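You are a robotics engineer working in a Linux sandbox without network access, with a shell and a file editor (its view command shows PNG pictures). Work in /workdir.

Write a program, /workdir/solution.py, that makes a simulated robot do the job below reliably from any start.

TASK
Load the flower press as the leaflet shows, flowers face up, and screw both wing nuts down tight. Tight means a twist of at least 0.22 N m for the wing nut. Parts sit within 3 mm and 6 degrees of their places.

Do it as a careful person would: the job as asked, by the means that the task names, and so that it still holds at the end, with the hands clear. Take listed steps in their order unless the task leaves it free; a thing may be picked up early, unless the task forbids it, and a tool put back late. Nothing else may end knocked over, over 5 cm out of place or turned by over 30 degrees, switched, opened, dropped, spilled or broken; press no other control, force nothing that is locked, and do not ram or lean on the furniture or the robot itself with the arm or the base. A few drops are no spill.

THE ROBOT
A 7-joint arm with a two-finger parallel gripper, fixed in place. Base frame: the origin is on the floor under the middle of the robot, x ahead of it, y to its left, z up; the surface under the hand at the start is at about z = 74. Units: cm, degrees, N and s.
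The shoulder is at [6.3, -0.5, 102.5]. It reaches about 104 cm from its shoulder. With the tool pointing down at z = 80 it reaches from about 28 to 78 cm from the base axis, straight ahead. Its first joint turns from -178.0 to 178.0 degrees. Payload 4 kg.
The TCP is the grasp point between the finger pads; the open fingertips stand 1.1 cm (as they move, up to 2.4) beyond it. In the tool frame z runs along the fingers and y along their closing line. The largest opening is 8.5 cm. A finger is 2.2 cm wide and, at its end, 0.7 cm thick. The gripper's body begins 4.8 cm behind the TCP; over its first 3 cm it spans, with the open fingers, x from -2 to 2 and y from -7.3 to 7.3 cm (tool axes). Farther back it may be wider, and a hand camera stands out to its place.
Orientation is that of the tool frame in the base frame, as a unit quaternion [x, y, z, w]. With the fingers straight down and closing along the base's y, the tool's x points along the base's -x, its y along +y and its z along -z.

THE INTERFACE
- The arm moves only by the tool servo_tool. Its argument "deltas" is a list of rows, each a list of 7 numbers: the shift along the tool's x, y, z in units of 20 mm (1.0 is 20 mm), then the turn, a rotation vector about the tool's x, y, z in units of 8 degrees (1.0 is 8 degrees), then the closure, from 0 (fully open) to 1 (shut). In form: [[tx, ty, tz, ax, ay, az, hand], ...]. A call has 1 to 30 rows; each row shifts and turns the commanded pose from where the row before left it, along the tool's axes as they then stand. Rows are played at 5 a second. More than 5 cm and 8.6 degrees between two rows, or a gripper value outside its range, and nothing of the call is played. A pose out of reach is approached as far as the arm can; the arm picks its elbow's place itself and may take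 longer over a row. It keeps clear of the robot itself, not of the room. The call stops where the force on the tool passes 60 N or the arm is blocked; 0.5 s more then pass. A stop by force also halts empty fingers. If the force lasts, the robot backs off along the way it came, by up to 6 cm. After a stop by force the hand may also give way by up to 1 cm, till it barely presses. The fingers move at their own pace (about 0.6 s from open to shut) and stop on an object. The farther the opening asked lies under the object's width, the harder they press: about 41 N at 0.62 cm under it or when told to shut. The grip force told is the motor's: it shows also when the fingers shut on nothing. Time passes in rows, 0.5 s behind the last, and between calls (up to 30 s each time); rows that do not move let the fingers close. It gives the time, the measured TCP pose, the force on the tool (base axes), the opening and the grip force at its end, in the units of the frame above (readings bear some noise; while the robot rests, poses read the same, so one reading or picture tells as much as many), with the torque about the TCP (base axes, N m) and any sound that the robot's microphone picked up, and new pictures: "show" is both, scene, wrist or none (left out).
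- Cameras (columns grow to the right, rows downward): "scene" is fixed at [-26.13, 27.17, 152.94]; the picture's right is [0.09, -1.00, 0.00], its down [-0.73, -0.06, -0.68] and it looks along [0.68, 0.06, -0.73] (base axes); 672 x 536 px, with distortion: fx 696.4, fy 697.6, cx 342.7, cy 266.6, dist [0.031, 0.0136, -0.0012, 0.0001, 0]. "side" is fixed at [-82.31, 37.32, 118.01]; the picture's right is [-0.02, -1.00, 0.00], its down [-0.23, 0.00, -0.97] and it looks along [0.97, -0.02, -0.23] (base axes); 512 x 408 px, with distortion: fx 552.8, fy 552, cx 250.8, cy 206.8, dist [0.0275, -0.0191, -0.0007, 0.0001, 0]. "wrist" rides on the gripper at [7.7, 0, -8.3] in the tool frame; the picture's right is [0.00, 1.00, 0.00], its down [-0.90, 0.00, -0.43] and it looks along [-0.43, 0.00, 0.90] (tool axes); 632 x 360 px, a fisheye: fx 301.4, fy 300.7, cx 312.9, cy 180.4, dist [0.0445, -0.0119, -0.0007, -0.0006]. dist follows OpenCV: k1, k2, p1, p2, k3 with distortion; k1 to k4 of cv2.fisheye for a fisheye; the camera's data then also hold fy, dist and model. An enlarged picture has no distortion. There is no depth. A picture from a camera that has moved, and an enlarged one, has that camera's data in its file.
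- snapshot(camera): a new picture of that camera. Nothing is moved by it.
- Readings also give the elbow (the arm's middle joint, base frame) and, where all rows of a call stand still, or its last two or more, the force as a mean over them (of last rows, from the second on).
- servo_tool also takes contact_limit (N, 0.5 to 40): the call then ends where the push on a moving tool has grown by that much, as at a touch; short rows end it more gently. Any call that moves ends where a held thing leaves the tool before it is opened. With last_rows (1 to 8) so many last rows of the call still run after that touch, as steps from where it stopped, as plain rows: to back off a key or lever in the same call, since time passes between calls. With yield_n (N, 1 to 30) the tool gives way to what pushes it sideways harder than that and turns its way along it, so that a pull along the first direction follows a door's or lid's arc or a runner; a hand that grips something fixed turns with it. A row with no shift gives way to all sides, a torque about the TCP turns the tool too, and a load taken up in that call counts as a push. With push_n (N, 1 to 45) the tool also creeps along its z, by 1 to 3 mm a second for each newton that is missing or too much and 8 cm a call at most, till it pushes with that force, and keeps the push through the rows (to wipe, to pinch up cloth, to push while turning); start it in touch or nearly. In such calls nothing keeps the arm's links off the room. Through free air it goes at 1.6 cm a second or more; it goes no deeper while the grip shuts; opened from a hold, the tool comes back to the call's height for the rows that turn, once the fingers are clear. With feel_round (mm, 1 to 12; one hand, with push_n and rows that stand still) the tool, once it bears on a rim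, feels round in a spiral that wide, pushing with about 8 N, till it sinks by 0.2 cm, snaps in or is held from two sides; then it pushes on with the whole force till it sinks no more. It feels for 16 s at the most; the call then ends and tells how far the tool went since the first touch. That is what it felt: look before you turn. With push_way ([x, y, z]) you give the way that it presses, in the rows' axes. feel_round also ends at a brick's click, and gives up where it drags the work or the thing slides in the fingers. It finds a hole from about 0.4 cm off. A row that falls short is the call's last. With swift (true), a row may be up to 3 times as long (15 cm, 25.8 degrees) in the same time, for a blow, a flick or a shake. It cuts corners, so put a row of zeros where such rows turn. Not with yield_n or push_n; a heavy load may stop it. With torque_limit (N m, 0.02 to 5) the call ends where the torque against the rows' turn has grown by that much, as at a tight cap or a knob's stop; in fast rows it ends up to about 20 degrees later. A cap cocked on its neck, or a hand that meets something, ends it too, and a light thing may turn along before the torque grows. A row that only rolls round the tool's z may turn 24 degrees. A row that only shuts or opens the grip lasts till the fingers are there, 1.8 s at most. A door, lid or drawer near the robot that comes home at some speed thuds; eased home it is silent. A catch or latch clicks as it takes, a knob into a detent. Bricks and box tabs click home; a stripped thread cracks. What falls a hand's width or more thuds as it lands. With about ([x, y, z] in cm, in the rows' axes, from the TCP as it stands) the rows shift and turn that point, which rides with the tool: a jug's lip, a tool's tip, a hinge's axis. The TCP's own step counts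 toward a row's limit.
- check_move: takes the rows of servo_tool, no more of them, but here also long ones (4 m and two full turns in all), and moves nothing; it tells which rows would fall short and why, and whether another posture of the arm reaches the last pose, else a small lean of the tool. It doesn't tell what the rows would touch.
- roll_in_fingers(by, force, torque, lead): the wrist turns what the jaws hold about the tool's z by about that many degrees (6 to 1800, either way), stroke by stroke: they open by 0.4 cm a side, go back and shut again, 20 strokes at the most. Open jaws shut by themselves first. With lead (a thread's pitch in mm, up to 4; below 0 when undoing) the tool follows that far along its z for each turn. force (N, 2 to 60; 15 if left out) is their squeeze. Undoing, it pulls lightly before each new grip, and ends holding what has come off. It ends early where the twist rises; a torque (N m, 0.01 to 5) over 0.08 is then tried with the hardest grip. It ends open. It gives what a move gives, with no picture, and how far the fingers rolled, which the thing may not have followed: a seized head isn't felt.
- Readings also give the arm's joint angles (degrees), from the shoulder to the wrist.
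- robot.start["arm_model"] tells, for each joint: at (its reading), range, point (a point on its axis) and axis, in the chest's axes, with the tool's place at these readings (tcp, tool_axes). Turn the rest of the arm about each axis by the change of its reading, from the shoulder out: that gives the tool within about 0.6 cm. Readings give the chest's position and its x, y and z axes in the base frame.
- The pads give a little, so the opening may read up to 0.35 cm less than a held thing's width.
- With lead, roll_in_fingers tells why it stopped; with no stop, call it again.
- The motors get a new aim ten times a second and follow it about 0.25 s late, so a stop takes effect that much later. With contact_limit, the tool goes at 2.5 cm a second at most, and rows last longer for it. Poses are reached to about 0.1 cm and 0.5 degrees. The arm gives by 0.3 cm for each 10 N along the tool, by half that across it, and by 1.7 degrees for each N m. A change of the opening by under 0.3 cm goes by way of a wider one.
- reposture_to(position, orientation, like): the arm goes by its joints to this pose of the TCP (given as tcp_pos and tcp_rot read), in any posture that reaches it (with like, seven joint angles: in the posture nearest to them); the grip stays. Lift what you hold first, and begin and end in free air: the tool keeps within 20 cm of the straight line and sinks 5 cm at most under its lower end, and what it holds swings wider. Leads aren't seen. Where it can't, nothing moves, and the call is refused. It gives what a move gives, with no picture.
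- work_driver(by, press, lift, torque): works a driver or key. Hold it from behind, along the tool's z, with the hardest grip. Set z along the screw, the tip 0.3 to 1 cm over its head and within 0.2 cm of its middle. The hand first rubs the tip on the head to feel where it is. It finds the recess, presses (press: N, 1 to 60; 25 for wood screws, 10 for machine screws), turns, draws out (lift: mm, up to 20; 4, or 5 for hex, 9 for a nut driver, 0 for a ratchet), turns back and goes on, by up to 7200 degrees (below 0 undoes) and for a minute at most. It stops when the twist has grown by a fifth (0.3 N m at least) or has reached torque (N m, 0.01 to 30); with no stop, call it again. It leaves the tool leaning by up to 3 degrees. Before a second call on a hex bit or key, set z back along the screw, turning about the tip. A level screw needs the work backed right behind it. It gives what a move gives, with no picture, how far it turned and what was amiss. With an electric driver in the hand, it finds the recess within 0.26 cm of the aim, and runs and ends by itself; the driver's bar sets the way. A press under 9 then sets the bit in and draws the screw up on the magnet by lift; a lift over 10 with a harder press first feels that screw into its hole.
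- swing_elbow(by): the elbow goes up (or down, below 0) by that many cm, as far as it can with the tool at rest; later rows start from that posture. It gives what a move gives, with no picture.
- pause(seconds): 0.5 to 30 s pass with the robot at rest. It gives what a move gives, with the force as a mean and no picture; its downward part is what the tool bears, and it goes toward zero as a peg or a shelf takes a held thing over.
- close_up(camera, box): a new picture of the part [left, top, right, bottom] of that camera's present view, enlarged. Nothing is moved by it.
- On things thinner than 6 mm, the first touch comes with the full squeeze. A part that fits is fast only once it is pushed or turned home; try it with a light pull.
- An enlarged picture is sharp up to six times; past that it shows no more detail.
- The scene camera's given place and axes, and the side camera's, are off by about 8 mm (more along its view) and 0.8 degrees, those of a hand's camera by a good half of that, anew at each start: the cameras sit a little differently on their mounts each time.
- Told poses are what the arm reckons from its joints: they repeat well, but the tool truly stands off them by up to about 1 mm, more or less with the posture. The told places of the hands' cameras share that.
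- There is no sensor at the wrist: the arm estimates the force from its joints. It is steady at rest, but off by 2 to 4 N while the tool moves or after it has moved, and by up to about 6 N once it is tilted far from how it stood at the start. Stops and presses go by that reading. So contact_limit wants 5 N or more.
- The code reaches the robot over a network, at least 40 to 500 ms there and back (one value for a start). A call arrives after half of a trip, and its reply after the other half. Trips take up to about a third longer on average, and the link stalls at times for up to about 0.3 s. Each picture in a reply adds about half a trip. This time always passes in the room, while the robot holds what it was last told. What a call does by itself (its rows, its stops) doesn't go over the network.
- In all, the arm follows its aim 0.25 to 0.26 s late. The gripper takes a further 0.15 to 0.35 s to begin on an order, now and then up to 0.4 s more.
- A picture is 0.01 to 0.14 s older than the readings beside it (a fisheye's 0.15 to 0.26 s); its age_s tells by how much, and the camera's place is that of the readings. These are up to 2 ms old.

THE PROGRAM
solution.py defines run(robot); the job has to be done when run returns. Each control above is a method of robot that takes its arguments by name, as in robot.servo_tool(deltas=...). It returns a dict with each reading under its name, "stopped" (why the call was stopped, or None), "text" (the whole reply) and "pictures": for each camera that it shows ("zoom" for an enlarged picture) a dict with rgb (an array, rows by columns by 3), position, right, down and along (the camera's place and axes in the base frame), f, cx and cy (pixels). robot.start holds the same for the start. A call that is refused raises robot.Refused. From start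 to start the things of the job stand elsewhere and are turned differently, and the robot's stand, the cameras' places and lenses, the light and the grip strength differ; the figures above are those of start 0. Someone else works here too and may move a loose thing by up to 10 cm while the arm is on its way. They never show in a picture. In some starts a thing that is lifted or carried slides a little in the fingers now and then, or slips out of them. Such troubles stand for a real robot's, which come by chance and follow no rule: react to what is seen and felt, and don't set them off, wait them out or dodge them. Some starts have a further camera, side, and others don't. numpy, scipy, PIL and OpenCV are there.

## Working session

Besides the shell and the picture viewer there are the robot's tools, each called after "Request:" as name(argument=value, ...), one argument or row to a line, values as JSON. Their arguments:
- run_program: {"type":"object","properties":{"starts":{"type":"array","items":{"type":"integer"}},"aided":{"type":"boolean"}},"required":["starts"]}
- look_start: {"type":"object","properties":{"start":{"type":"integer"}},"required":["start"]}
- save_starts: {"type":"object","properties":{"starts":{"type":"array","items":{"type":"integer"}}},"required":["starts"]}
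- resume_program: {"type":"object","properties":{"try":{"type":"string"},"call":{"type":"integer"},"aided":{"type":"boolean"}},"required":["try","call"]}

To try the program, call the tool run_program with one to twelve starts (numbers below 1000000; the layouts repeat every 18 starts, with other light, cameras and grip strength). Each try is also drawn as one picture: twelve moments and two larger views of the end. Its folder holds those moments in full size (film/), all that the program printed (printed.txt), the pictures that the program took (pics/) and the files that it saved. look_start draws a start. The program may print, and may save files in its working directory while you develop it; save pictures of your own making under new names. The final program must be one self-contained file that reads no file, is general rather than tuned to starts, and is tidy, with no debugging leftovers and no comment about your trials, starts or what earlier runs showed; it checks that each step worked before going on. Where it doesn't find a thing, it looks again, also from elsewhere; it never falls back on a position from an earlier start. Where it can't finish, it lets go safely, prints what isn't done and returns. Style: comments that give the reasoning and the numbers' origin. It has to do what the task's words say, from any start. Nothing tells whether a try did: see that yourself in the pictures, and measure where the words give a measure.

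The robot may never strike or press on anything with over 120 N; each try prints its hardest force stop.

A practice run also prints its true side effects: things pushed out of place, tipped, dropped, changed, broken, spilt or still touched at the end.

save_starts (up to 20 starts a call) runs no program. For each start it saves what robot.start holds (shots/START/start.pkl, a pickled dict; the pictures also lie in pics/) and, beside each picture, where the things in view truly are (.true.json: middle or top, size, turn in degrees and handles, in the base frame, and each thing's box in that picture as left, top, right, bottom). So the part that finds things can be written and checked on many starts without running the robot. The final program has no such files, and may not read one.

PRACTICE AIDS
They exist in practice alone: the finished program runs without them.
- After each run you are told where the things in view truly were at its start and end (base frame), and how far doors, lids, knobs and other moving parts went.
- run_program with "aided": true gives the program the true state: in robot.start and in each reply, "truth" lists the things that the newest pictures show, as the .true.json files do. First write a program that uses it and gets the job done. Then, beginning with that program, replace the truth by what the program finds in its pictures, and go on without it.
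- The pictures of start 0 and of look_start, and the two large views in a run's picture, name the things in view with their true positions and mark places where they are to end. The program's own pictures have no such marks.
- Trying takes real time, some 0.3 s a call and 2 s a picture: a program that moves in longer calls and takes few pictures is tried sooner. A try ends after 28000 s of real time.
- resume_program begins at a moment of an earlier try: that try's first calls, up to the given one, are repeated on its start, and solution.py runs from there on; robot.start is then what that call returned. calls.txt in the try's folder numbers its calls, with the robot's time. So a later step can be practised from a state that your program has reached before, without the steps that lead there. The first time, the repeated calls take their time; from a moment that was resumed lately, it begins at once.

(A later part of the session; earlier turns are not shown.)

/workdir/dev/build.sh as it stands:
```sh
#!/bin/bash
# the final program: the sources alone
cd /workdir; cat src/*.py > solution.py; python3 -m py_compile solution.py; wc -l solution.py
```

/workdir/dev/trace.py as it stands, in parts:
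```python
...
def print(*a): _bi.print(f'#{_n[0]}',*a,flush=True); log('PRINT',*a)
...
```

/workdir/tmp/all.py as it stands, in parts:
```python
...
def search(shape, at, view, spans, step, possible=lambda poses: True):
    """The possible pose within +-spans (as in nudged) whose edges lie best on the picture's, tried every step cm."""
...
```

```bash
cd /workdir && cat > tmp/t11.py <<'E'
import re,sys,glob
for f in sys.argv[1:]:
    out=[]; j=None
    for l in open(f):
        m=re.search(r' j\[(-?\d+),',l)
        if m: j=int(m.group(1))
        m=re.match(r'>> (fit_next|thread_on|start_nut|slide_down|try_again|tighten)',l)
        if m: out.append({'fit_next':'|','thread_on':'t','start_nut':'N','slide_down':'s','try_again':'?','tighten':'T'}[m.group(1)]+str(j))
    print(f.split('/')[1],' '.join(out))
E
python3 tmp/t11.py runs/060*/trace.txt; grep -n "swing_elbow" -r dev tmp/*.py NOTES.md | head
```

```text
060_start120 |23 t-2 s-3 |-4 t-3 s-2 |-3 t-1 s-3 |-3 t-4 s-2 |-2 t-2 s-3 |-5 t-4 s-3 |-4 t-3 s-5 |-4 t-4 s-5 |-4 t-3 s-4 |0 t-3 s-3 |-5 t7 s5 |6 t7 s6 |6 t11 N-19 T45 |-72 t-59 N-89 T-21 T-80
060_start121 |28 t3 s2 |2 t2 s3 |3 t-1 s-1 |4 t2 s4 |3 t4 s3 |4 t3 s3 |2 t3 ?2 |2 t5 s-12 |0 t10 s11 |2 t0 s2 |2 t4 s-2 |10 t7 s7 |9 t10 s13 |13 t7 N-18 T45 |-62 t-56 N-69 T-10 T-52
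060_start122 |27 t2 s2 |2 t0 s2 |2 t2 s2 |2 t1 s2 |2 t2 s1 |1 t0 s2 |2 t1 s0 |0 t0 s0 |0 t18 s21 |22 t19 s20 |22 t18 s22 |22 t25 s25 s24 |25 t34 N-21 T51 |-80 t-82 N-90 T-22 T-73
060_start123 |-24 t-34 s-38 |-40 t-37 s-37 |-40 t-34 s-39 |-40 ?-36 |-18 t6 s8 |9 t8 s7 |8 t7 s7 |8 t7 s6 |7 t7 s8 |6 t-4 s-3 s-3 |-3 t8 s8 s8 |8 t-4 s-2 |-2 t-2 s-2 |-1 t1 N-57 T22 |-73 t-77 N-92 T-26 T-74
060_start124 |22 t-1 s-1 |-2 t-2 s-2 |-1 t0 s-1 |-2 t-2 s0 |0 t-1 s-2 |-2 t-2 s-2 |-2 t-2 s-2 |-2 t-2 ?-3 |15 t23 s35 |37 t14 s16 |16 t25 s30 |30 t21 s26 |26 t22 s25 |25 t30 N-26 T47 |-75 t-76 N-91 T-26 T-73
060_start125 |-8 t-28 s-29 |-30 t-29 s-28 |-30 t-26 s-29 |-29 t-29 s-29 |-30 t-28 s-28 |-29 t-27 s-29 |-30 t-27 s-29 |-29 t15 s15 |1 t-2 s0 |-3 t-7 s-3 |-3 t-10 s-7 |-8 t-10 s-9 |-8 t-23 N-55 T12 |-70 t-52 N-78 T-20 T-60
060_start126 |27 t3 s3 |3 t1 s2 |2 t3 s3 |3 t1 s3 |3 t3 s3 |2 t3 ?3 |11 t11 s11 |11 t9 s9 |10 t8 s9 |10 t22 s27 s25 |27 t18 t37 s41 s41 s40 |42 t36 s39 |43 t36 s39 |42 t38 N-14 T55 |-81 t-87 N-91 N-82 N-75 N-66 N-62 T19 T-76
060_start127 |28 t3 s3 |3 t1 s2 |2 t3 s3 |3 t1 s2 |3 t3 s3 |3 t1 s3 |2 t3 s1 |2 t3 s6 |2 t13 s11 |11 t50 s48 |50 t28 s31 |32 t28 s30 |32 t26 N-24 T45 |-71 t-58 N-77 T-10 T-74
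060_start128 |24 t1 s0 |1 t1 s1 |0 t-5 s-6 |0 t0 s1 |0 t1 s1 |0 t-1 s1 |0 t0 s0 |0 t3 s3 |0 t6 s9 |9 t10 s8 |9 t9 s9 |9 t9 s9 |9 t3 N-11 T45 |-68 t-68 N-77 T-16 T-68
060_start129 |26 t1 s1 |2 t0 s2 |2 t2 s1 |1 t0 s2 |2 t2 s1 |2 t2 s2 s-3 |1 t2 s0 |1 t0 s0 |1 t11 s11 s10 |10 t18 s26 s26 s25 |25 t20 s24 |25 t25 s24 |26 t5 N-26 T46 |-66 t-58 t-45 N-75 T-4 T-76
060_start130 |21 t-3 ?-5 |1 t-11 s-10 |0 t-1 s0 |0 t2 s0 |0 t-1 s2 |2 t1 s0 |1 t0 s0 |0 t0 s-1 |-1 t-1 s0 |-1 t21 ?24 |2 t13 s15 |15 t6 ?6 |13 t5 s9 |9 t9 s14 |14 t12 s14 |15 t0 N-19 T52 |-82 t-75 N-89 T-21 T-71
060_start15 |-19 t-30 s-34 |-35 t-32 s-32 |-34 t-29 s-32 |-34 t-32 s-32 |-34 t-29 s-33 |-34 t-31 s-32 s-32 |-34 t-29 s-34 |-35 t-32 s-32 |-34 t-24 s-25 s-25 s-25 |-25 t-31 s-33 |-34 t-20 s-22 |-24 t-16 s-17 |-19 t5 N-53 T25 |-67 t-70 N-89 T-21 T-56
```

```bash
cd /workdir && dev/build.sh && python3 -m pyflakes solution.py 2>&1 | head; awk 'length>120' solution.py | wc -l; grep -n -i "open(\|pickle\|truth\|import" solution.py; cp solution.py tmp/final_061.py; md5sum solution.py
```

```text
2130 solution.py
python3.13: No module named pyflakes
0
9:import contextlib
10:import functools
11:import itertools
13:import cv2
14:import numpy as np
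15:from scipy.ndimage import maximum_filter1d
16:from scipy.optimize import least_squares, linear_sum_assignment
17:from scipy.spatial.transform import Rotation
6a62a87ae9ff7b603b3aad8c599d0a37  solution.py
```

Request:
run_program(
  starts=[131,132,133,134,135,136,137,138,139,140,141,142],
)

```text
start 131: the program ran to its end; ended at 1052 s after 539 calls; force stops 0; side effects: none; picture: runs/061_start131/film.png
truly, at the start (base frame, cm): felt pad middle [28.4, 35.5, 76.2], turned -45.0 degrees; yellow flower card middle [65.9, 9.3, 76.1], turned -45.0 degrees; felt pad middle [34.1, 41.2, 76.2], turned -45.0 degrees; blue flower card middle [60.2, 3.7, 76.1], turned -45.0 degrees; felt pad middle [39.7, 46.8, 76.2], turned -45.0 degrees; pink flower card middle [71.6, 15.0, 76.1], turned -45.0 degrees; felt pad middle [45.4, 52.5, 76.2], turned -45.0 degrees; press lid middle [77.2, 20.6, 76.5], turned -45.0 degrees; rubber buffer middle [49.1, 39.3, 75.6], turned -25.0 degrees; washer middle [48.2, 27.4, 76.2], turned 135.0 degrees; rubber buffer middle [52.8, 19.2, 75.6], turned 145.0 degrees; washer middle [52.2, 23.5, 76.2], turned 135.0 degrees; wing nut middle [37.7, 24.8, 76.1], turned -141.0 degrees; wing nut middle [38.7, 18.0, 74.9], turned -85.0 degrees; press base middle [56.9, 32.2, 78.5], turned -45.0 degrees; press board middle [60.5, 35.7, 75.1], turned -45.0 degrees
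truly, at the end (base frame, cm): felt pad middle [56.9, 32.2, 78.9], turned -45.0 degrees; yellow flower card middle [56.9, 32.2, 77.1], turned -45.0 degrees; felt pad middle [57.0, 32.2, 78.2], turned -45.0 degrees; blue flower card middle [57.0, 32.2, 77.8], turned -45.0 degrees; felt pad middle [57.0, 32.2, 76.8], turned -45.0 degrees; pink flower card middle [56.9, 32.2, 78.5], turned -45.0 degrees; felt pad middle [56.9, 32.2, 77.5], turned -45.0 degrees; press lid middle [56.9, 32.2, 79.6], turned -45.0 degrees; rubber buffer middle [52.8, 36.4, 80.5], turned -25.0 degrees; washer middle [52.8, 36.3, 81.0], turned 78.0 degrees; rubber buffer middle [61.2, 28.1, 80.5], turned 137.0 degrees; washer middle [61.2, 28.1, 81.0], turned 127.0 degrees; wing nut middle [52.8, 36.4, 82.0], turned -64.0 degrees; wing nut middle [61.1, 28.1, 82.0], turned 17.0 degrees; press base middle [56.9, 32.2, 78.5], turned -45.0 degrees; press board middle [60.5, 35.7, 75.1], turned -45.0 degrees
The press is loaded and both wing nuts are tight.

start 132: the program ran to its end; ended at 973 s after 505 calls; force stops 0; side effects: none; picture: runs/061_start132/film.png
truly, at the start (base frame, cm): felt pad middle [24.9, 32.0, 76.2], turned -45.0 degrees; yellow flower card middle [62.4, 5.8, 76.1], turned -45.0 degrees; felt pad middle [30.5, 37.6, 76.2], turned -45.0 degrees; blue flower card middle [56.7, 0.1, 76.1], turned -45.0 degrees; felt pad middle [36.2, 43.3, 76.2], turned -45.0 degrees; pink flower card middle [68.0, 11.5, 76.1], turned -45.0 degrees; felt pad middle [41.9, 48.9, 76.2], turned -45.0 degrees; press lid middle [73.7, 17.1, 76.5], turned -45.0 degrees; rubber buffer middle [54.6, 12.7, 75.6], turned 134.0 degrees; washer middle [44.7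, 23.9, 76.2], turned 135.0 degrees; rubber buffer middle [45.5, 15.5, 75.6], turned -54.0 degrees; washer middle [48.6, 19.9, 76.2], turned 135.0 degrees; wing nut middle [42.8, 31.2, 76.1], turned 18.0 degrees; wing nut middle [45.5, 10.5, 76.1], turned -46.0 degrees
truly, at the end (base frame, cm): felt pad middle [53.4, 28.7, 78.9], turned -45.0 degrees; yellow flower card middle [53.4, 28.7, 77.1], turned -45.0 degrees; felt pad middle [53.4, 28.7, 78.2], turned -45.0 degrees; blue flower card middle [53.4, 28.6, 77.8], turned -45.0 degrees; felt pad middle [53.4, 28.6, 76.8], turned -45.0 degrees; pink flower card middle [53.4, 28.6, 78.5], turned -45.0 degrees; felt pad middle [53.4, 28.7, 77.5], turned -45.0 degrees; press lid middle [53.4, 28.7, 79.6], turned -45.0 degrees; rubber buffer middle [57.6, 24.6, 80.5], turned 124.0 degrees; washer middle [49.2, 32.8, 81.0], turned 123.0 degrees; rubber buffer middle [49.2, 32.8, 80.5], turned -57.0 degrees; washer middle [57.6, 24.5, 81.0], turned 131.0 degrees; wing nut middle [49.2, 32.8, 82.0], turned 119.0 degrees; wing nut middle [57.6, 24.5, 82.0], turned 25.0 degrees; press base middle [53.4, 28.7, 78.5], turned -45.0 degrees; press board middle [56.9, 32.2, 75.1], turned -45.0 degrees
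The press is loaded and both wing nuts are tight.

start 133: the program ran to its end; ended at 1023 s after 515 calls; force stops 0; side effects: none; picture: runs/061_start133/film.png
truly, at the start (base frame, cm): felt pad middle [24.9, 39.0, 76.2], turned -45.0 degrees; yellow flower card middle [62.4, 12.9, 76.1], turned -45.0 degrees; felt pad middle [30.5, 44.7, 76.2], turned -45.0 degrees; blue flower card middle [56.7, 7.2, 76.1], turned -45.0 degrees; felt pad middle [36.2, 50.3, 76.2], turned -45.0 degrees; pink flower card middle [68.0, 18.5, 76.1], turned -45.0 degrees; felt pad middle [41.9, 56.0, 76.2], turned -45.0 degrees; press lid middle [73.7, 24.2, 76.5], turned -45.0 degrees; rubber buffer middle [43.6, 36.3, 75.6], turned -9.0 degrees; washer middle [44.7, 31.0, 76.2], turned 135.0 degrees; rubber buffer middle [46.7, 15.8, 75.6], turned -81.0 degrees; washer middle [48.6, 27.0, 76.2], turned 135.0 degrees; wing nut middle [57.1, 24.3, 76.1], turned -115.0 degrees; wing nut middle [48.1, 8.5, 74.9], turned 149.0 degrees; press base middle [53.4, 35.7, 78.5], turned -45.0 degrees; press board middle [56.9, 39.2, 75.1], turned -45.0 degrees
truly, at the end (base frame, cm): felt pad middle [53.4, 35.8, 78.9], turned -45.0 degrees; yellow flower card middle [53.4, 35.7, 77.1], turned -45.0 degrees; felt pad middle [53.4, 35.7, 78.2], turned -45.0 degrees; blue flower card middle [53.4, 35.8, 77.8], turned -45.0 degrees; felt pad middle [53.3, 35.7, 76.8], turned -45.0 degrees; pink flower card middle [53.4, 35.8, 78.5], turned -45.0 degrees; felt pad middle [53.4, 35.7, 77.5], turned -45.0 degrees; press lid middle [53.5, 35.7, 79.6], turned -45.0 degrees; rubber buffer middle [49.2, 39.9, 80.5], turned -16.0 degrees; washer middle [49.3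, 39.9, 81.0], turned 130.0 degrees; rubber buffer middle [57.7, 31.6, 80.5], turned -85.0 degrees; washer middle [57.7, 31.6, 81.0], turned 128.0 degrees; wing nut middle [49.3, 39.9, 82.0], turned -77.0 degrees; wing nut middle [57.6, 31.5, 82.0], turned -171.0 degrees; press base middle [53.5, 35.7, 78.5], turned -45.0 degrees; press board middle [56.9, 39.3, 75.1], turned -45.0 degrees
Trying again: the blue card has slipped from the fingers.
The press is loaded and both wing nuts are tight.

start 134: the program ran to its end; ended at 944 s after 513 calls; force stops 0; side effects: none; picture: runs/061_start134/film.png
truly, at the start (base frame, cm): felt pad middle [17.8, 39.0, 76.2], turned -45.0 degrees; yellow flower card middle [55.3, 12.9, 76.1], turned -45.0 degrees; felt pad middle [23.5, 44.7, 76.2], turned -45.0 degrees; blue flower card middle [49.6, 7.2, 76.1], turned -45.0 degrees; felt pad middle [29.1, 50.3, 76.2], turned -45.0 degrees; pink flower card middle [61.0, 18.5, 76.1], turned -45.0 degrees; felt pad middle [34.8, 56.0, 76.2], turned -45.0 degrees; press lid middle [66.6, 24.2, 76.5], turned -45.0 degrees; rubber buffer middle [36.0, 25.7, 75.6], turned 16.0 degrees; washer middle [37.6, 31.0, 76.2], turned 135.0 degrees; rubber buffer middle [48.4, 45.0, 75.6], turned 128.0 degrees; washer middle [41.6, 27.0, 76.2], turned 135.0 degrees; wing nut middle [49.3, 22.6, 76.1], turned 77.0 degrees; wing nut middle [54.0, 26.5, 76.1], turned 11.0 degrees; press base middle [46.3, 35.7, 78.5], turned -45.0 degrees; press board middle [49.9, 39.2, 75.1], turned -45.0 degrees
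truly, at the end (base frame, cm): felt pad middle [46.4, 35.7, 78.9], turned -45.0 degrees; yellow flower card middle [46.3, 35.8, 77.1], turned -45.0 degrees; felt pad middle [46.3, 35.7, 78.2], turned -45.0 degrees; blue flower card middle [46.3, 35.8, 77.8], turned -45.0 degrees; felt pad middle [46.3, 35.7, 76.8], turned -45.0 degrees; pink flower card middle [46.3, 35.8, 78.5], turned -45.0 degrees; felt pad middle [46.3, 35.7, 77.5], turned -45.0 degrees; press lid middle [46.3, 35.7, 79.6], turned -45.0 degrees; rubber buffer middle [50.5, 31.6, 80.5], turned 4.0 degrees; washer middle [42.1, 39.9, 81.0], turned 143.0 degrees; rubber buffer middle [42.1, 39.9, 80.5], turned 131.0 degrees; washer middle [50.5, 31.7, 81.0], turned 145.0 degrees; wing nut middle [50.5, 31.6, 82.0], turned 122.0 degrees; wing nut middle [42.1, 39.9, 82.0], turned 28.0 degrees; press base middle [46.3, 35.8, 78.5], turned -45.0 degrees; press board middle [49.8, 39.2, 75.1], turned -45.0 degrees
The press is loaded and both wing nuts are tight.

start 135: the program ran to its end; ended at 979 s after 514 calls; force stops 0; side effects: none; picture: runs/061_start135/film.png
truly, at the start (base frame, cm): felt pad middle [17.8, 53.2, 76.2], turned -45.0 degrees; yellow flower card middle [55.3, 27.0, 76.1], turned -45.0 degrees; felt pad middle [23.5, 58.8, 76.2], turned -45.0 degrees; blue flower card middle [49.6, 21.4, 76.1], turned -45.0 degrees; felt pad middle [29.1, 64.5, 76.2], turned -45.0 degrees; pink flower card middle [61.0, 32.7, 76.1], turned -45.0 degrees; felt pad middle [34.8, 70.1, 76.2], turned -45.0 degrees; press lid middle [66.6, 38.3, 76.5], turned -45.0 degrees; rubber buffer middle [58.7, 49.6, 75.6], turned 128.0 degrees; washer middle [37.6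, 45.1, 76.2], turned 135.0 degrees; rubber buffer middle [26.7, 45.0, 75.6], turned -173.0 degrees; washer middle [41.6, 41.2, 76.2], turned 135.0 degrees; wing nut middle [45.0, 61.7, 76.1], turned -26.0 degrees; wing nut middle [41.2, 35.5, 76.1], turned 169.0 degrees
truly, at the end (base frame, cm): felt pad middle [46.2, 49.9, 78.9], turned -45.0 degrees; yellow flower card middle [46.3, 49.8, 77.1], turned -45.0 degrees; felt pad middle [46.2, 49.9, 78.2], turned -45.0 degrees; blue flower card middle [46.3, 49.9, 77.8], turned -45.0 degrees; felt pad middle [46.3, 49.9, 76.8], turned -45.0 degrees; pink flower card middle [46.2, 49.9, 78.5], turned -45.0 degrees; felt pad middle [46.3, 49.9, 77.5], turned -45.0 degrees; press lid middle [46.2, 49.9, 79.6], turned -45.0 degrees; rubber buffer middle [42.1, 54.0, 80.5], turned 111.0 degrees; washer middle [42.1, 54.0, 81.0], turned 144.0 degrees; rubber buffer middle [50.5, 45.8, 80.5], turned -172.0 degrees; washer middle [50.5, 45.8, 81.0], turned 143.0 degrees; wing nut middle [42.1, 54.1, 82.0], turned 26.0 degrees; wing nut middle [50.5, 45.8, 82.0], turned -60.0 degrees; press base middle [46.3, 49.9, 78.5], turned -45.0 degrees; press board middle [49.9, 53.4, 75.1], turned -45.0 degrees
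The press is loaded and both wing nuts are tight.

start 136: the program ran to its end; ended at 1574 s after 699 calls; force stops 0; side effects: none; picture: runs/061_start136/film.png
truly, at the start (base frame, cm): felt pad middle [17.8, 53.2, 76.2], turned -45.0 degrees; yellow flower card middle [55.3, 27.0, 76.1], turned -45.0 degrees; felt pad middle [23.5, 58.8, 76.2], turned -45.0 degrees; blue flower card middle [49.6, 21.4, 76.1], turned -45.0 degrees; felt pad middle [29.1, 64.5, 76.2], turned -45.0 degrees; pink flower card middle [61.0, 32.7, 76.1], turned -45.0 degrees; felt pad middle [34.8, 70.1, 76.2], turned -45.0 degrees; press lid middle [66.6, 38.3, 76.5], turned -45.0 degrees; rubber buffer middle [40.0, 37.2, 75.6], turned 58.0 degrees; washer middle [37.6, 45.1, 76.2], turned 135.0 degrees; rubber buffer middle [35.9, 48.4, 75.6], turned -167.0 degrees; washer middle [41.6, 41.2, 76.2], turned 135.0 degrees; wing nut middle [39.5, 26.4, 76.1], turned -109.0 degrees; wing nut middle [25.2, 38.0, 74.5], turned -67.0 degrees
truly, at the end (base frame, cm): felt pad middle [46.3, 49.9, 78.9], turned -45.0 degrees; yellow flower card middle [46.4, 49.9, 77.1], turned -44.0 degrees; felt pad middle [46.3, 49.9, 78.2], turned -44.0 degrees; blue flower card middle [46.4, 49.8, 77.8], turned -44.0 degrees; felt pad middle [46.3, 49.9, 76.8], turned -45.0 degrees; pink flower card middle [46.3, 49.9, 78.5], turned -44.0 degrees; felt pad middle [46.4, 49.8, 77.5], turned -44.0 degrees; press lid middle [46.3, 49.9, 79.6], turned -44.0 degrees; rubber buffer middle [50.5, 45.8, 80.5], turned 48.0 degrees; washer middle [42.1, 54.0, 81.0], turned 142.0 degrees; rubber buffer middle [42.1, 54.1, 80.5], turned -178.0 degrees; washer middle [50.6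, 45.8, 81.0], turned 142.0 degrees; wing nut middle [42.1, 54.1, 82.0], turned -49.0 degrees; wing nut middle [50.5, 45.7, 82.0], turned -141.0 degrees; press base middle [46.3, 49.9, 78.5], turned -45.0 degrees; press board middle [49.9, 53.4, 75.1], turned -45.0 degrees
Trying again: the wing nut has slipped from the fingers.
Trying again: the arm stopped short (stopped in row 1: the held thing left the tool; the commanded pose is now the measured one).
Trying again: the wing nut has slipped from the fingers.
Trying again: the arm stopped short (stopped in row 16: the held thing left the tool; the commanded pose is now the measured one).
Trying again: the wing nut lay badly and was pushed, so it has to be found anew.
The press is loaded and both wing nuts are tight.

start 137: the program ran to its end; ended at 1036 s after 551 calls; force stops 0; side effects: none; picture: runs/061_start137/film.png
truly, at the start (base frame, cm): felt pad middle [21.4, 28.4, 76.2], turned -45.0 degrees; yellow flower card middle [58.8, 2.3, 76.1], turned -45.0 degrees; felt pad middle [27.0, 34.1, 76.2], turned -45.0 degrees; blue flower card middle [53.2, -3.4, 76.1], turned -45.0 degrees; felt pad middle [32.7, 39.7, 76.2], turned -45.0 degrees; pink flower card middle [64.5, 7.9, 76.1], turned -45.0 degrees; felt pad middle [38.3, 45.4, 76.2], turned -45.0 degrees; press lid middle [70.1, 13.6, 76.5], turned -45.0 degrees; rubber buffer middle [59.0, 17.2, 75.6], turned 139.0 degrees; washer middle [41.2, 20.4, 76.2], turned 135.0 degrees; rubber buffer middle [42.7, 3.0, 75.6], turned -13.0 degrees; washer middle [45.1, 16.4, 76.2], turned 135.0 degrees; wing nut middle [37.5, 12.2, 76.1], turned 40.0 degrees; wing nut middle [30.4, 12.4, 75.1], turned 45.0 degrees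; press base middle [49.9, 25.1, 78.5], turned -45.0 degrees; press board middle [53.4, 28.6, 75.1], turned -45.0 degrees
truly, at the end (base frame, cm): felt pad middle [50.0, 25.1, 78.9], turned -45.0 degrees; yellow flower card middle [49.9, 25.1, 77.1], turned -45.0 degrees; felt pad middle [49.9, 25.1, 78.2], turned -45.0 degrees; blue flower card middle [50.0, 25.1, 77.8], turned -45.0 degrees; felt pad middle [50.0, 25.0, 76.8], turned -45.0 degrees; pink flower card middle [50.0, 25.1, 78.5], turned -45.0 degrees; felt pad middle [49.9, 25.1, 77.5], turned -45.0 degrees; press lid middle [50.0, 25.1, 79.6], turned -45.0 degrees; rubber buffer middle [45.8, 29.3, 80.5], turned 143.0 degrees; washer middle [45.8, 29.3, 81.0], turned 131.0 degrees; rubber buffer middle [54.1, 21.0, 80.5], turned -22.0 degrees; washer middle [54.1, 21.0, 81.0], turned 125.0 degrees; wing nut middle [45.7, 29.3, 82.0], turned 109.0 degrees; wing nut middle [54.1, 21.0, 82.0], turned 108.0 degrees; press base middle [49.9, 25.1, 78.5], turned -45.0 degrees; press board middle [53.4, 28.6, 75.1], turned -45.0 degrees
The press is loaded and both wing nuts are tight.

start 138: the program ran to its end; ended at 1082 s after 542 calls; force stops 0; side effects: none; picture: runs/061_start138/film.png
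truly, at the start (base frame, cm): felt pad middle [14.3, 42.6, 76.2], turned -45.0 degrees; yellow flower card middle [51.8, 16.4, 76.1], turned -45.0 degrees; felt pad middle [19.9, 48.2, 76.2], turned -45.0 degrees; blue flower card middle [46.1, 10.7, 76.1], turned -45.0 degrees; felt pad middle [25.6, 53.9, 76.2], turned -45.0 degrees; pink flower card middle [57.4, 22.1, 76.1], turned -45.0 degrees; felt pad middle [31.3, 59.5, 76.2], turned -45.0 degrees; press lid middle [63.1, 27.7, 76.5], turned -45.0 degrees; rubber buffer middle [33.0, 69.1, 75.6], turned 77.0 degrees; washer middle [34.1, 34.5, 76.2], turned 135.0 degrees; rubber buffer middle [70.2, 32.5, 75.6], turned -132.0 degrees; washer middle [38.0, 30.5, 76.2], turned 135.0 degrees; wing nut middle [49.7, 41.4, 76.1], turned 173.0 degrees; wing nut middle [28.9, 23.4, 76.1], turned -15.0 degrees; press base middle [42.8, 39.2, 78.5], turned -45.0 degrees; linen cloth middle [82.7, 15.0, 75.6], its own corners [[94.6, 13.0, 74.1], [85.0, 15.5, 74.1], [73.1, 16.5, 74.1], [74.4, 6.6, 74.1]], 26% lying open
truly, at the end (base frame, cm): felt pad middle [42.7, 39.3, 78.9], turned -45.0 degrees; yellow flower card middle [42.8, 39.2, 77.1], turned -45.0 degrees; felt pad middle [42.7, 39.3, 78.2], turned -44.0 degrees; blue flower card middle [42.8, 39.2, 77.8], turned -45.0 degrees; felt pad middle [42.8, 39.2, 76.8], turned -45.0 degrees; pink flower card middle [42.7, 39.3, 78.5], turned -45.0 degrees; felt pad middle [42.8, 39.2, 77.5], turned -45.0 degrees; press lid middle [42.7, 39.3, 79.6], turned -45.0 degrees; rubber buffer middle [38.5, 43.4, 80.5], turned 72.0 degrees; washer middle [38.6, 43.4, 81.0], turned 130.0 degrees; rubber buffer middle [47.0, 35.2, 80.5], turned -147.0 degrees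; washer middle [47.0, 35.2, 81.0], turned 130.0 degrees; wing nut middle [38.6, 43.4, 82.0], turned 35.0 degrees; wing nut middle [47.0, 35.2, 82.0], turned 37.0 degrees; press base middle [42.8, 39.3, 78.5], turned -45.0 degrees; press board middle [46.3, 42.8, 75.1], turned -45.0 degrees
Trying again: the wing nut is no longer where it was.
The press is loaded and both wing nuts are tight.

start 139: the program ran to its end; ended at 1144 s after 511 calls; force stops 0; side effects: none; picture: runs/061_start139/film.png
truly, at the start (base frame, cm): felt pad middle [24.9, 46.1, 76.2], turned -45.0 degrees; yellow flower card middle [62.4, 19.9, 76.1], turned -45.0 degrees; felt pad middle [30.5, 51.8, 76.2], turned -45.0 degrees; blue flower card middle [56.7, 14.3, 76.1], turned -45.0 degrees; felt pad middle [36.2, 57.4, 76.2], turned -45.0 degrees; pink flower card middle [68.0, 25.6, 76.1], turned -45.0 degrees; felt pad middle [41.9, 63.1, 76.2], turned -45.0 degrees; press lid middle [73.7, 31.3, 76.5], turned -45.0 degrees; rubber buffer middle [46.7, 27.5, 75.6], turned 99.0 degrees; washer middle [44.7, 38.0, 76.2], turned 135.0 degrees; rubber buffer middle [80.5, 35.0, 75.6], turned 118.0 degrees; washer middle [48.6, 34.1, 76.2], turned 135.0 degrees; wing nut middle [58.4, 49.8, 76.1], turned 63.0 degrees; wing nut middle [41.3, 22.5, 75.1], turned 22.0 degrees
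truly, at the end (base frame, cm): felt pad middle [53.4, 42.8, 78.9], turned -45.0 degrees; yellow flower card middle [53.3, 42.9, 77.1], turned -45.0 degrees; felt pad middle [53.4, 42.9, 78.2], turned -45.0 degrees; blue flower card middle [53.4, 42.9, 77.8], turned -45.0 degrees; felt pad middle [53.4, 42.9, 76.8], turned -45.0 degrees; pink flower card middle [53.4, 42.8, 78.5], turned -45.0 degrees; felt pad middle [53.3, 42.9, 77.5], turned -45.0 degrees; press lid middle [53.3, 42.9, 79.6], turned -45.0 degrees; rubber buffer middle [49.3, 47.0, 80.5], turned 102.0 degrees; washer middle [49.3, 47.0, 81.0], turned 122.0 degrees; rubber buffer middle [57.5, 38.7, 80.5], turned 120.0 degrees; washer middle [57.5, 38.7, 81.0], turned 122.0 degrees; wing nut middle [49.2, 47.0, 82.0], turned 136.0 degrees; wing nut middle [57.6, 38.7, 82.0], turned 38.0 degrees; press base middle [53.4, 42.9, 78.5], turned -45.0 degrees; press board middle [56.9, 46.3, 75.1], turned -45.0 degrees
The press is loaded and both wing nuts are tight.

start 140: the program ran to its end; ended at 1008 s after 520 calls; force stops 0; side effects: none; picture: runs/061_start140/film.png
truly, at the start (base frame, cm): felt pad middle [21.4, 35.5, 76.2], turned -45.0 degrees; yellow flower card middle [58.8, 9.3, 76.1], turned -45.0 degrees; felt pad middle [27.0, 41.2, 76.2], turned -45.0 degrees; blue flower card middle [53.2, 3.7, 76.1], turned -45.0 degrees; felt pad middle [32.7, 46.8, 76.2], turned -45.0 degrees; pink flower card middle [64.5, 15.0, 76.1], turned -45.0 degrees; felt pad middle [38.3, 52.5, 76.2], turned -45.0 degrees; press lid middle [70.1, 20.6, 76.5], turned -45.0 degrees; rubber buffer middle [40.7, 32.1, 75.6], turned 109.0 degrees; washer middle [41.2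, 27.4, 76.2], turned 135.0 degrees; rubber buffer middle [46.0, 45.3, 75.6], turned 48.0 degrees; washer middle [45.1, 23.5, 76.2], turned 135.0 degrees; wing nut middle [48.9, 21.1, 76.1], turned -57.0 degrees; wing nut middle [38.5, 24.5, 76.1], turned -14.0 degrees; press base middle [49.9, 32.2, 78.5], turned -45.0 degrees
truly, at the end (base frame, cm): felt pad middle [49.9, 32.3, 78.9], turned -44.0 degrees; yellow flower card middle [49.9, 32.2, 77.1], turned -45.0 degrees; felt pad middle [49.9, 32.3, 78.2], turned -44.0 degrees; blue flower card middle [49.9, 32.2, 77.8], turned -45.0 degrees; felt pad middle [49.9, 32.2, 76.8], turned -45.0 degrees; pink flower card middle [49.9, 32.3, 78.5], turned -44.0 degrees; felt pad middle [50.0, 32.2, 77.5], turned -45.0 degrees; press lid middle [49.9, 32.2, 79.6], turned -45.0 degrees; rubber buffer middle [45.8, 36.4, 80.5], turned 106.0 degrees; washer middle [45.8, 36.4, 81.0], turned 125.0 degrees; rubber buffer middle [54.1, 28.1, 80.5], turned 39.0 degrees; washer middle [54.0, 28.1, 81.0], turned 119.0 degrees; wing nut middle [54.1, 28.1, 82.0], turned -66.0 degrees; wing nut middle [45.7, 36.4, 82.0], turned 123.0 degrees; press base middle [49.9, 32.2, 78.5], turned -45.0 degrees; press board middle [53.4, 35.7, 75.1], turned -45.0 degrees
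The press is loaded and both wing nuts are tight.

start 141: the program ran to its end; ended at 957 s after 492 calls; force stops 0; side effects: none; picture: runs/061_start141/film.png
truly, at the start (base frame, cm): felt pad middle [17.8, 39.0, 76.2], turned -45.0 degrees; yellow flower card middle [55.3, 12.9, 76.1], turned -45.0 degrees; felt pad middle [23.5, 44.7, 76.2], turned -45.0 degrees; blue flower card middle [49.6, 7.2, 76.1], turned -45.0 degrees; felt pad middle [29.1, 50.3, 76.2], turned -45.0 degrees; pink flower card middle [61.0, 18.5, 76.1], turned -45.0 degrees; felt pad middle [34.8, 56.0, 76.2], turned -45.0 degrees; press lid middle [66.6, 24.2, 76.5], turned -45.0 degrees; rubber buffer middle [57.7, 36.9, 75.6], turned -85.0 degrees; washer middle [37.6, 31.0, 76.2], turned 135.0 degrees; rubber buffer middle [43.6, 49.2, 75.6], turned -168.0 degrees; washer middle [41.6, 27.0, 76.2], turned 135.0 degrees; wing nut middle [27.7, 25.9, 76.1], turned 144.0 degrees; wing nut middle [32.2, 28.0, 76.1], turned 78.0 degrees; press base middle [46.3, 35.7, 78.5], turned -45.0 degrees; press board middle [49.9, 39.2, 75.1], turned -45.0 degrees
truly, at the end (base frame, cm): felt pad middle [46.4, 35.8, 78.9], turned -45.0 degrees; yellow flower card middle [46.3, 35.8, 77.1], turned -45.0 degrees; felt pad middle [46.4, 35.8, 78.2], turned -45.0 degrees; blue flower card middle [46.3, 35.8, 77.8], turned -45.0 degrees; felt pad middle [46.3, 35.8, 76.8], turned -44.0 degrees; pink flower card middle [46.3, 35.8, 78.5], turned -45.0 degrees; felt pad middle [46.3, 35.8, 77.5], turned -45.0 degrees; press lid middle [46.4, 35.8, 79.6], turned -45.0 degrees; rubber buffer middle [50.5, 31.6, 80.5], turned -83.0 degrees; washer middle [42.1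, 40.0, 81.0], turned 119.0 degrees; rubber buffer middle [42.1, 40.0, 80.5], turned -180.0 degrees; washer middle [50.5, 31.7, 81.0], turned 142.0 degrees; wing nut middle [50.5, 31.6, 82.0], turned -145.0 degrees; wing nut middle [42.1, 39.9, 82.0], turned -130.0 degrees; press base middle [46.3, 35.8, 78.5], turned -45.0 degrees; press board middle [49.8, 39.3, 75.1], turned -45.0 degrees
The press is loaded and both wing nuts are tight.

start 142: the program ran to its end; ended at 1085 s after 574 calls; force stops 0; side effects: none; picture: runs/061_start142/film.png
truly, at the start (base frame, cm): felt pad middle [21.4, 35.5, 76.2], turned -45.0 degrees; yellow flower card middle [58.8, 9.3, 76.1], turned -45.0 degrees; felt pad middle [27.0, 41.2, 76.2], turned -45.0 degrees; blue flower card middle [53.2, 3.7, 76.1], turned -45.0 degrees; felt pad middle [32.7, 46.8, 76.2], turned -45.0 degrees; pink flower card middle [64.5, 15.0, 76.1], turned -45.0 degrees; felt pad middle [38.3, 52.5, 76.2], turned -45.0 degrees; press lid middle [70.1, 20.6, 76.5], turned -45.0 degrees; rubber buffer middle [62.9, 31.6, 75.6], turned -62.0 degrees; washer middle [41.2, 27.4, 76.2], turned 135.0 degrees; rubber buffer middle [41.3, 33.2, 75.6], turned 0.0 degrees; washer middle [45.1, 23.5, 76.2], turned 135.0 degrees; wing nut middle [50.6, 15.1, 76.1], turned 35.0 degrees; wing nut middle [59.4, 23.6, 76.1], turned 54.0 degrees; press base middle [49.9, 32.2, 78.5], turned -45.0 degrees; press board middle [53.4, 35.7, 75.1], turned -45.0 degrees
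truly, at the end (base frame, cm): felt pad middle [49.9, 32.2, 78.9], turned -45.0 degrees; yellow flower card middle [49.8, 32.3, 77.1], turned -45.0 degrees; felt pad middle [49.9, 32.2, 78.2], turned -45.0 degrees; blue flower card middle [49.9, 32.2, 77.8], turned -45.0 degrees; felt pad middle [49.9, 32.2, 76.8], turned -45.0 degrees; pink flower card middle [49.8, 32.3, 78.5], turned -45.0 degrees; felt pad middle [49.8, 32.3, 77.5], turned -45.0 degrees; press lid middle [49.9, 32.2, 79.6], turned -45.0 degrees; rubber buffer middle [54.1, 28.1, 80.5], turned -76.0 degrees; washer middle [45.7, 36.4, 81.0], turned 129.0 degrees; rubber buffer middle [45.7, 36.4, 80.5], turned -12.0 degrees; washer middle [54.1, 28.1, 81.0], turned 123.0 degrees; wing nut middle [54.0, 28.1, 82.0], turned 98.0 degrees; wing nut middle [45.7, 36.4, 82.0], turned -153.0 degrees; press base middle [49.8, 32.2, 78.5], turned -45.0 degrees; press board middle [53.4, 35.7, 75.1], turned -45.0 degrees
Trying again: the wing nut is no longer where it was.
The press is loaded and both wing nuts are tight.
```

View /workdir/runs/061_start136/film.png

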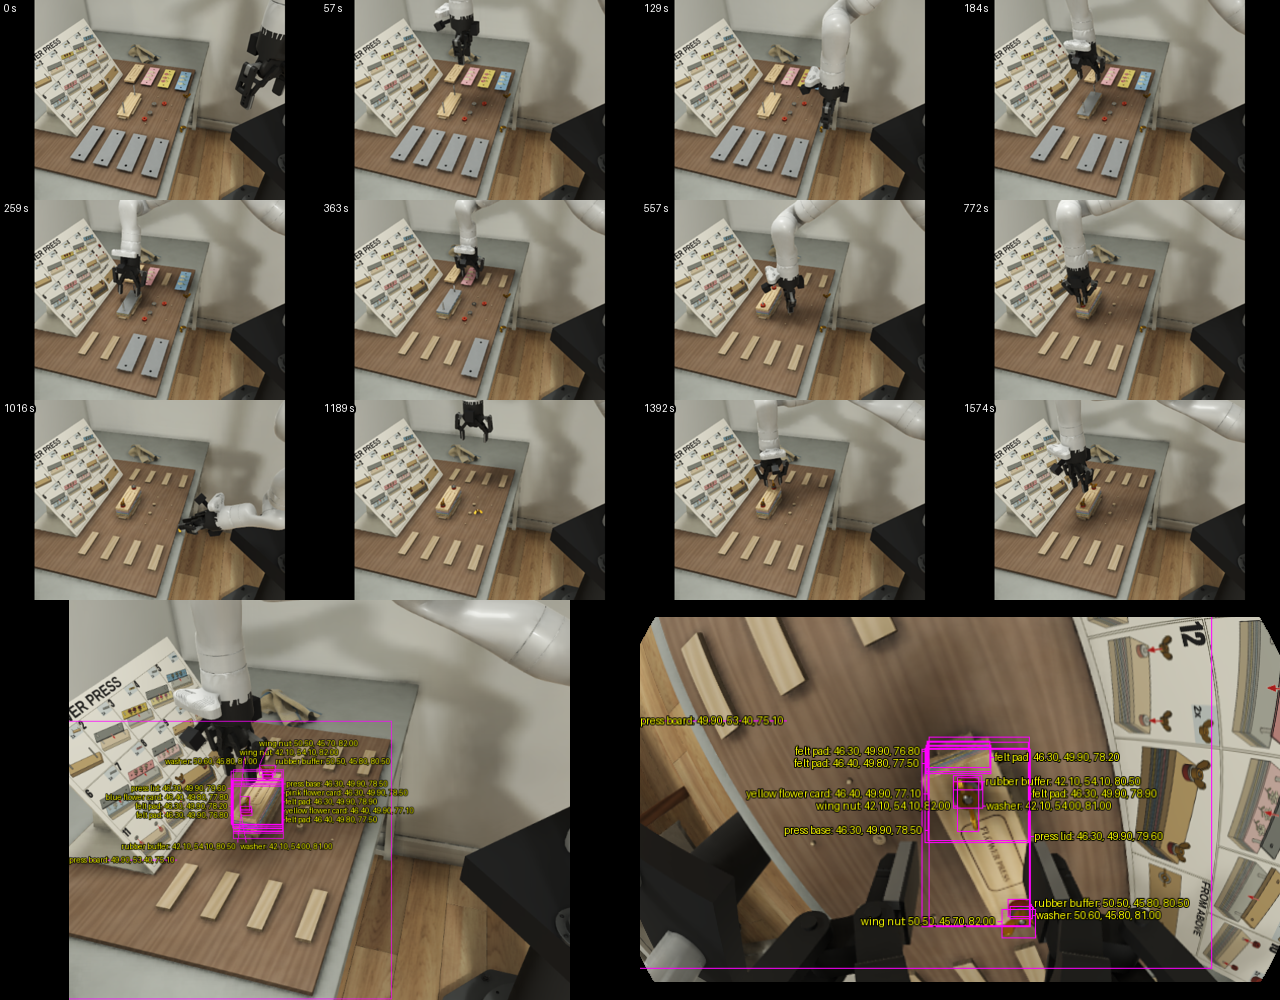

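```bash
cd /workdir; ls runs/061_start136; ls runs/061_start136/pics | head -5; ls runs/061_start136/pics | wc -l; sed -n '470,560p' runs/061_start136/calls.txt | cut -c1-170
```

```text
calls.txt
film
film.png
pics
printed.txt
solution.py
000_scene.json
000_scene.png
000_side.json
000_side.png
000_wrist.json
334
470 1047.1 s servo_tool
471 1051.3 s servo_tool
472 1051.7 s close_up
473 1056.1 s servo_tool
474 1056.4 s close_up
475 1060.8 s servo_tool
476 1061.1 s close_up
477 1065.5 s servo_tool
478 1065.8 s close_up
479 1069.3 s servo_tool
480 1069.6 s close_up
481 1074.0 s servo_tool
482 1074.4 s close_up
483 1078.7 s servo_tool
484 1079.1 s close_up
485 1083.9 s servo_tool
486 1084.2 s close_up
487 1086.4 s servo_tool
488 1086.8 s close_up
489 1089.9 s servo_tool
490 1093.5 s servo_tool
491 1093.9 s close_up
492 1097.4 s servo_tool
493 1098.9 s servo_tool
494 1100.3 s servo_tool
495 1102.2 s servo_tool
496 1104.0 s servo_tool
497 1108.6 s servo_tool
498 1111.4 s servo_tool
499 1112.9 s servo_tool
500 1114.4 s servo_tool
501 1116.8 s servo_tool
502 1118.7 s servo_tool
503 1121.0 s servo_tool
504 1121.3 s close_up
505 1123.5 s servo_tool
506 1123.9 s close_up
507 1127.2 s servo_tool
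508 1129.8 s servo_tool
509 1130.1 s close_up
510 1133.6 s servo_tool
511 1135.1 s servo_tool
512 1136.5 s servo_tool
513 1138.8 s servo_tool
514 1140.7 s servo_tool
515 1145.7 s servo_tool
516 1147.1 s servo_tool
517 1150.2 s servo_tool
518 1155.6 s servo_tool
519 1159.5 s reposture_to
520 1161.2 s servo_tool
521 1165.6 s servo_tool
522 1166.0 s close_up
523 1169.0 s servo_tool
524 1170.1 s servo_tool
525 1174.3 s servo_tool
526 1174.7 s close_up
527 1179.1 s servo_tool
528 1179.5 s close_up
529 1183.9 s servo_tool
530 1184.2 s close_up
531 1188.6 s servo_tool
532 1189.0 s close_up
533 1192.4 s servo_tool
534 1192.7 s close_up
535 1197.2 s servo_tool
536 1197.5 s close_up
537 1201.9 s servo_tool
538 1202.2 s close_up
539 1209.2 s servo_tool
540 1209.5 s close_up
541 1211.7 s servo_tool
542 1212.1 s close_up
543 1214.5 s servo_tool
544 1216.7 s servo_tool
545 1217.1 s close_up
546 1219.3 s servo_tool
547 1219.7 s close_up
548 1222.0 s servo_tool
549 1228.1 s servo_tool
550 1231.8 s servo_tool
551 1233.2 s servo_tool
552 1235.2 s servo_tool
553 1240.0 s servo_tool
554 1242.7 s servo_tool
555 1245.5 s servo_tool
556 1247.4 s servo_tool
557 1252.0 s servo_tool
558 1252.4 s close_up
559 1255.5 s servo_tool
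560 1256.5 s servo_tool
```

```bash
cd /workdir && ls runs/061_start136/pics/*.png | sed 's/.*\///' | tr '\n' ' '; echo; grep -c close_up runs/061_start136/calls.txt; grep -n -v "servo_tool" runs/061_start136/calls.txt | awk -F: '{print $2}' | awk '$2>860 && $2<1420{printf "%s@%d ", $1,$2}'; cat dev/mont.py
```

```text
000_scene.png 000_side.png 000_wrist.png 004_zoom.png 006_zoom.png 009_zoom.png 012_zoom.png 014_zoom.png 017_zoom.png 020_zoom.png 023_zoom.png 027_zoom.png 029_zoom.png 032_zoom.png 034_zoom.png 037_zoom.png 039_zoom.png 042_zoom.png 044_zoom.png 047_zoom.png 049_zoom.png 052_zoom.png 054_zoom.png 057_zoom.png 059_zoom.png 063_zoom.png 072_zoom.png 075_zoom.png 082_zoom.png 086_zoom.png 093_zoom.png 099_zoom.png 106_zoom.png 109_zoom.png 119_zoom.png 123_zoom.png 130_zoom.png 133_zoom.png 142_zoom.png 146_zoom.png 152_zoom.png 156_zoom.png 163_zoom.png 170_zoom.png 177_zoom.png 180_zoom.png 192_zoom.png 195_zoom.png 202_zoom.png 205_zoom.png 215_zoom.png 218_zoom.png 225_zoom.png 228_zoom.png 237_zoom.png 240_zoom.png 246_zoom.png 250_zoom.png 257_zoom.png 261_zoom.png 268_zoom.png 271_zoom.png 279_zoom.png 282_zoom.png 288_zoom.png 291_zoom.png 298_zoom.png 305_zoom.png 310_zoom.png 313_zoom.png 323_zoom.png 330_zoom.png 336_zoom.png 339_zoom.png 347_zoom.png 354_zoom.png 365_zoom.png 371_zoom.png 376_zoom.png 383_zoom.png 389_zoom.png 394_zoom.png 400_zoom.png 406_zoom.png 412_zoom.png 417_zoom.png 424_zoom.png 429_zoom.png 433_zoom.png 447_zoom.png 451_zoom.png 453_zoom.png 455_zoom.png 457_zoom.png 459_zoom.png 462_zoom.png 464_zoom.png 466_zoom.png 468_zoom.png 471_zoom.png 481_zoom.png 486_zoom.png 488_zoom.png 490_zoom.png 492_zoom.png 494_zoom.png 496_zoom.png 498_zoom.png 500_zoom.png 502_zoom.png 505_zoom.png 517_zoom.png 521_zoom.png 523_zoom.png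 525_zoom.png 527_zoom.png 530_zoom.png 532_zoom.png 534_zoom.png 536_zoom.png 538_zoom.png 541_zoom.png 554_zoom.png 556_zoom.png 560_zoom.png 573_zoom.png 577_zoom.png 579_zoom.png 581_zoom.png 584_zoom.png 586_zoom.png 588_zoom.png 590_zoom.png 592_zoom.png 594_zoom.png 597_zoom.png 599_zoom.png 611_zoom.png 615_zoom.png 617_zoom.png 619_zoom.png 621_zoom.png 623_zoom.png 625_zoom.png 627_zoom.png 629_zoom.png 631_zoom.png 634_zoom.png 649_zoom.png 651_zoom.png 654_zoom.png 664_zoom.png 669_zoom.png 678_zoom.png 684_zoom.png 689_zoom.png 695_zoom.png 700_zoom.png 706_zoom.png 712_zoom.png 717_zoom.png 723_zoom.png 731_zoom.png 736_zoom.png 741_zoom.png 747_zoom.png 754_zoom.png 
164
398@880 401@885 405@892 407@897 409@902 411@906 413@910 415@915 417@920 419@925 421@927 424@936 434@956 438@965 440@969 442@974 444@979 446@982 448@987 450@992 452@996 454@999 457@1007 465@1036 468@1043 472@1051 474@1056 476@1061 478@1065 480@1069 482@1074 484@1079 486@1084 488@1086 491@1093 504@1121 506@1123 509@1130 519@1159 522@1166 526@1174 528@1179 530@1184 532@1189 534@1192 536@1197 538@1202 540@1209 542@1212 545@1217 547@1219 558@1252 562@1259 564@1264 566@1268 568@1273 570@1277 572@1282 574@1287 576@1292 578@1295 581@1304 595@1338 597@1341 600@1346 610@1367 615@1383 623@1401 629@1414 import cv2,sys,numpy as np
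# mont.py out cols width files...
out,cols,w=sys.argv[1],int(sys.argv[2]),int(sys.argv[3])
ims=[]
for f in sys.argv[4:]:
    i=cv2.imread(f); s=w/i.shape[1]
    i=cv2.resize(i,(w,int(i.shape[0]*s)),interpolation=cv2.INTER_AREA if s<1 else cv2.INTER_CUBIC)
    cv2.putText(i,f.split('/')[-1][:-4],(3,14),0,0.5,(0,0,0),3); cv2.putText(i,f.split('/')[-1][:-4],(3,14),0,0.5,(0,255,255),1)
    ims.append(i)
rows=[]
for k in range(0,len(ims),cols):
    r=ims[k:k+cols]; h=max(i.shape[0] for i in r)
    r=[np.pad(i,((0,h-i.shape[0]),(0,0),(0,0))) for i in r]
    r=np.hstack(r); rows.append(np.pad(r,((0,0),(0,cols*w-r.shape[1]),(0,0))))
cv2.imwrite(out,np.vstack(rows))
```

```bash
cd /workdir/runs/061_start136/pics && python3 /workdir/dev/mont.py /workdir/tmp/m.png 6 300 $(for n in 433 447 466 468 471 481 500 502 505 517 536 538 541 554 556 560 573 592 594 597 599 611 631 634; do echo ${n}_zoom.png; done)
```

```text
(no output)
```

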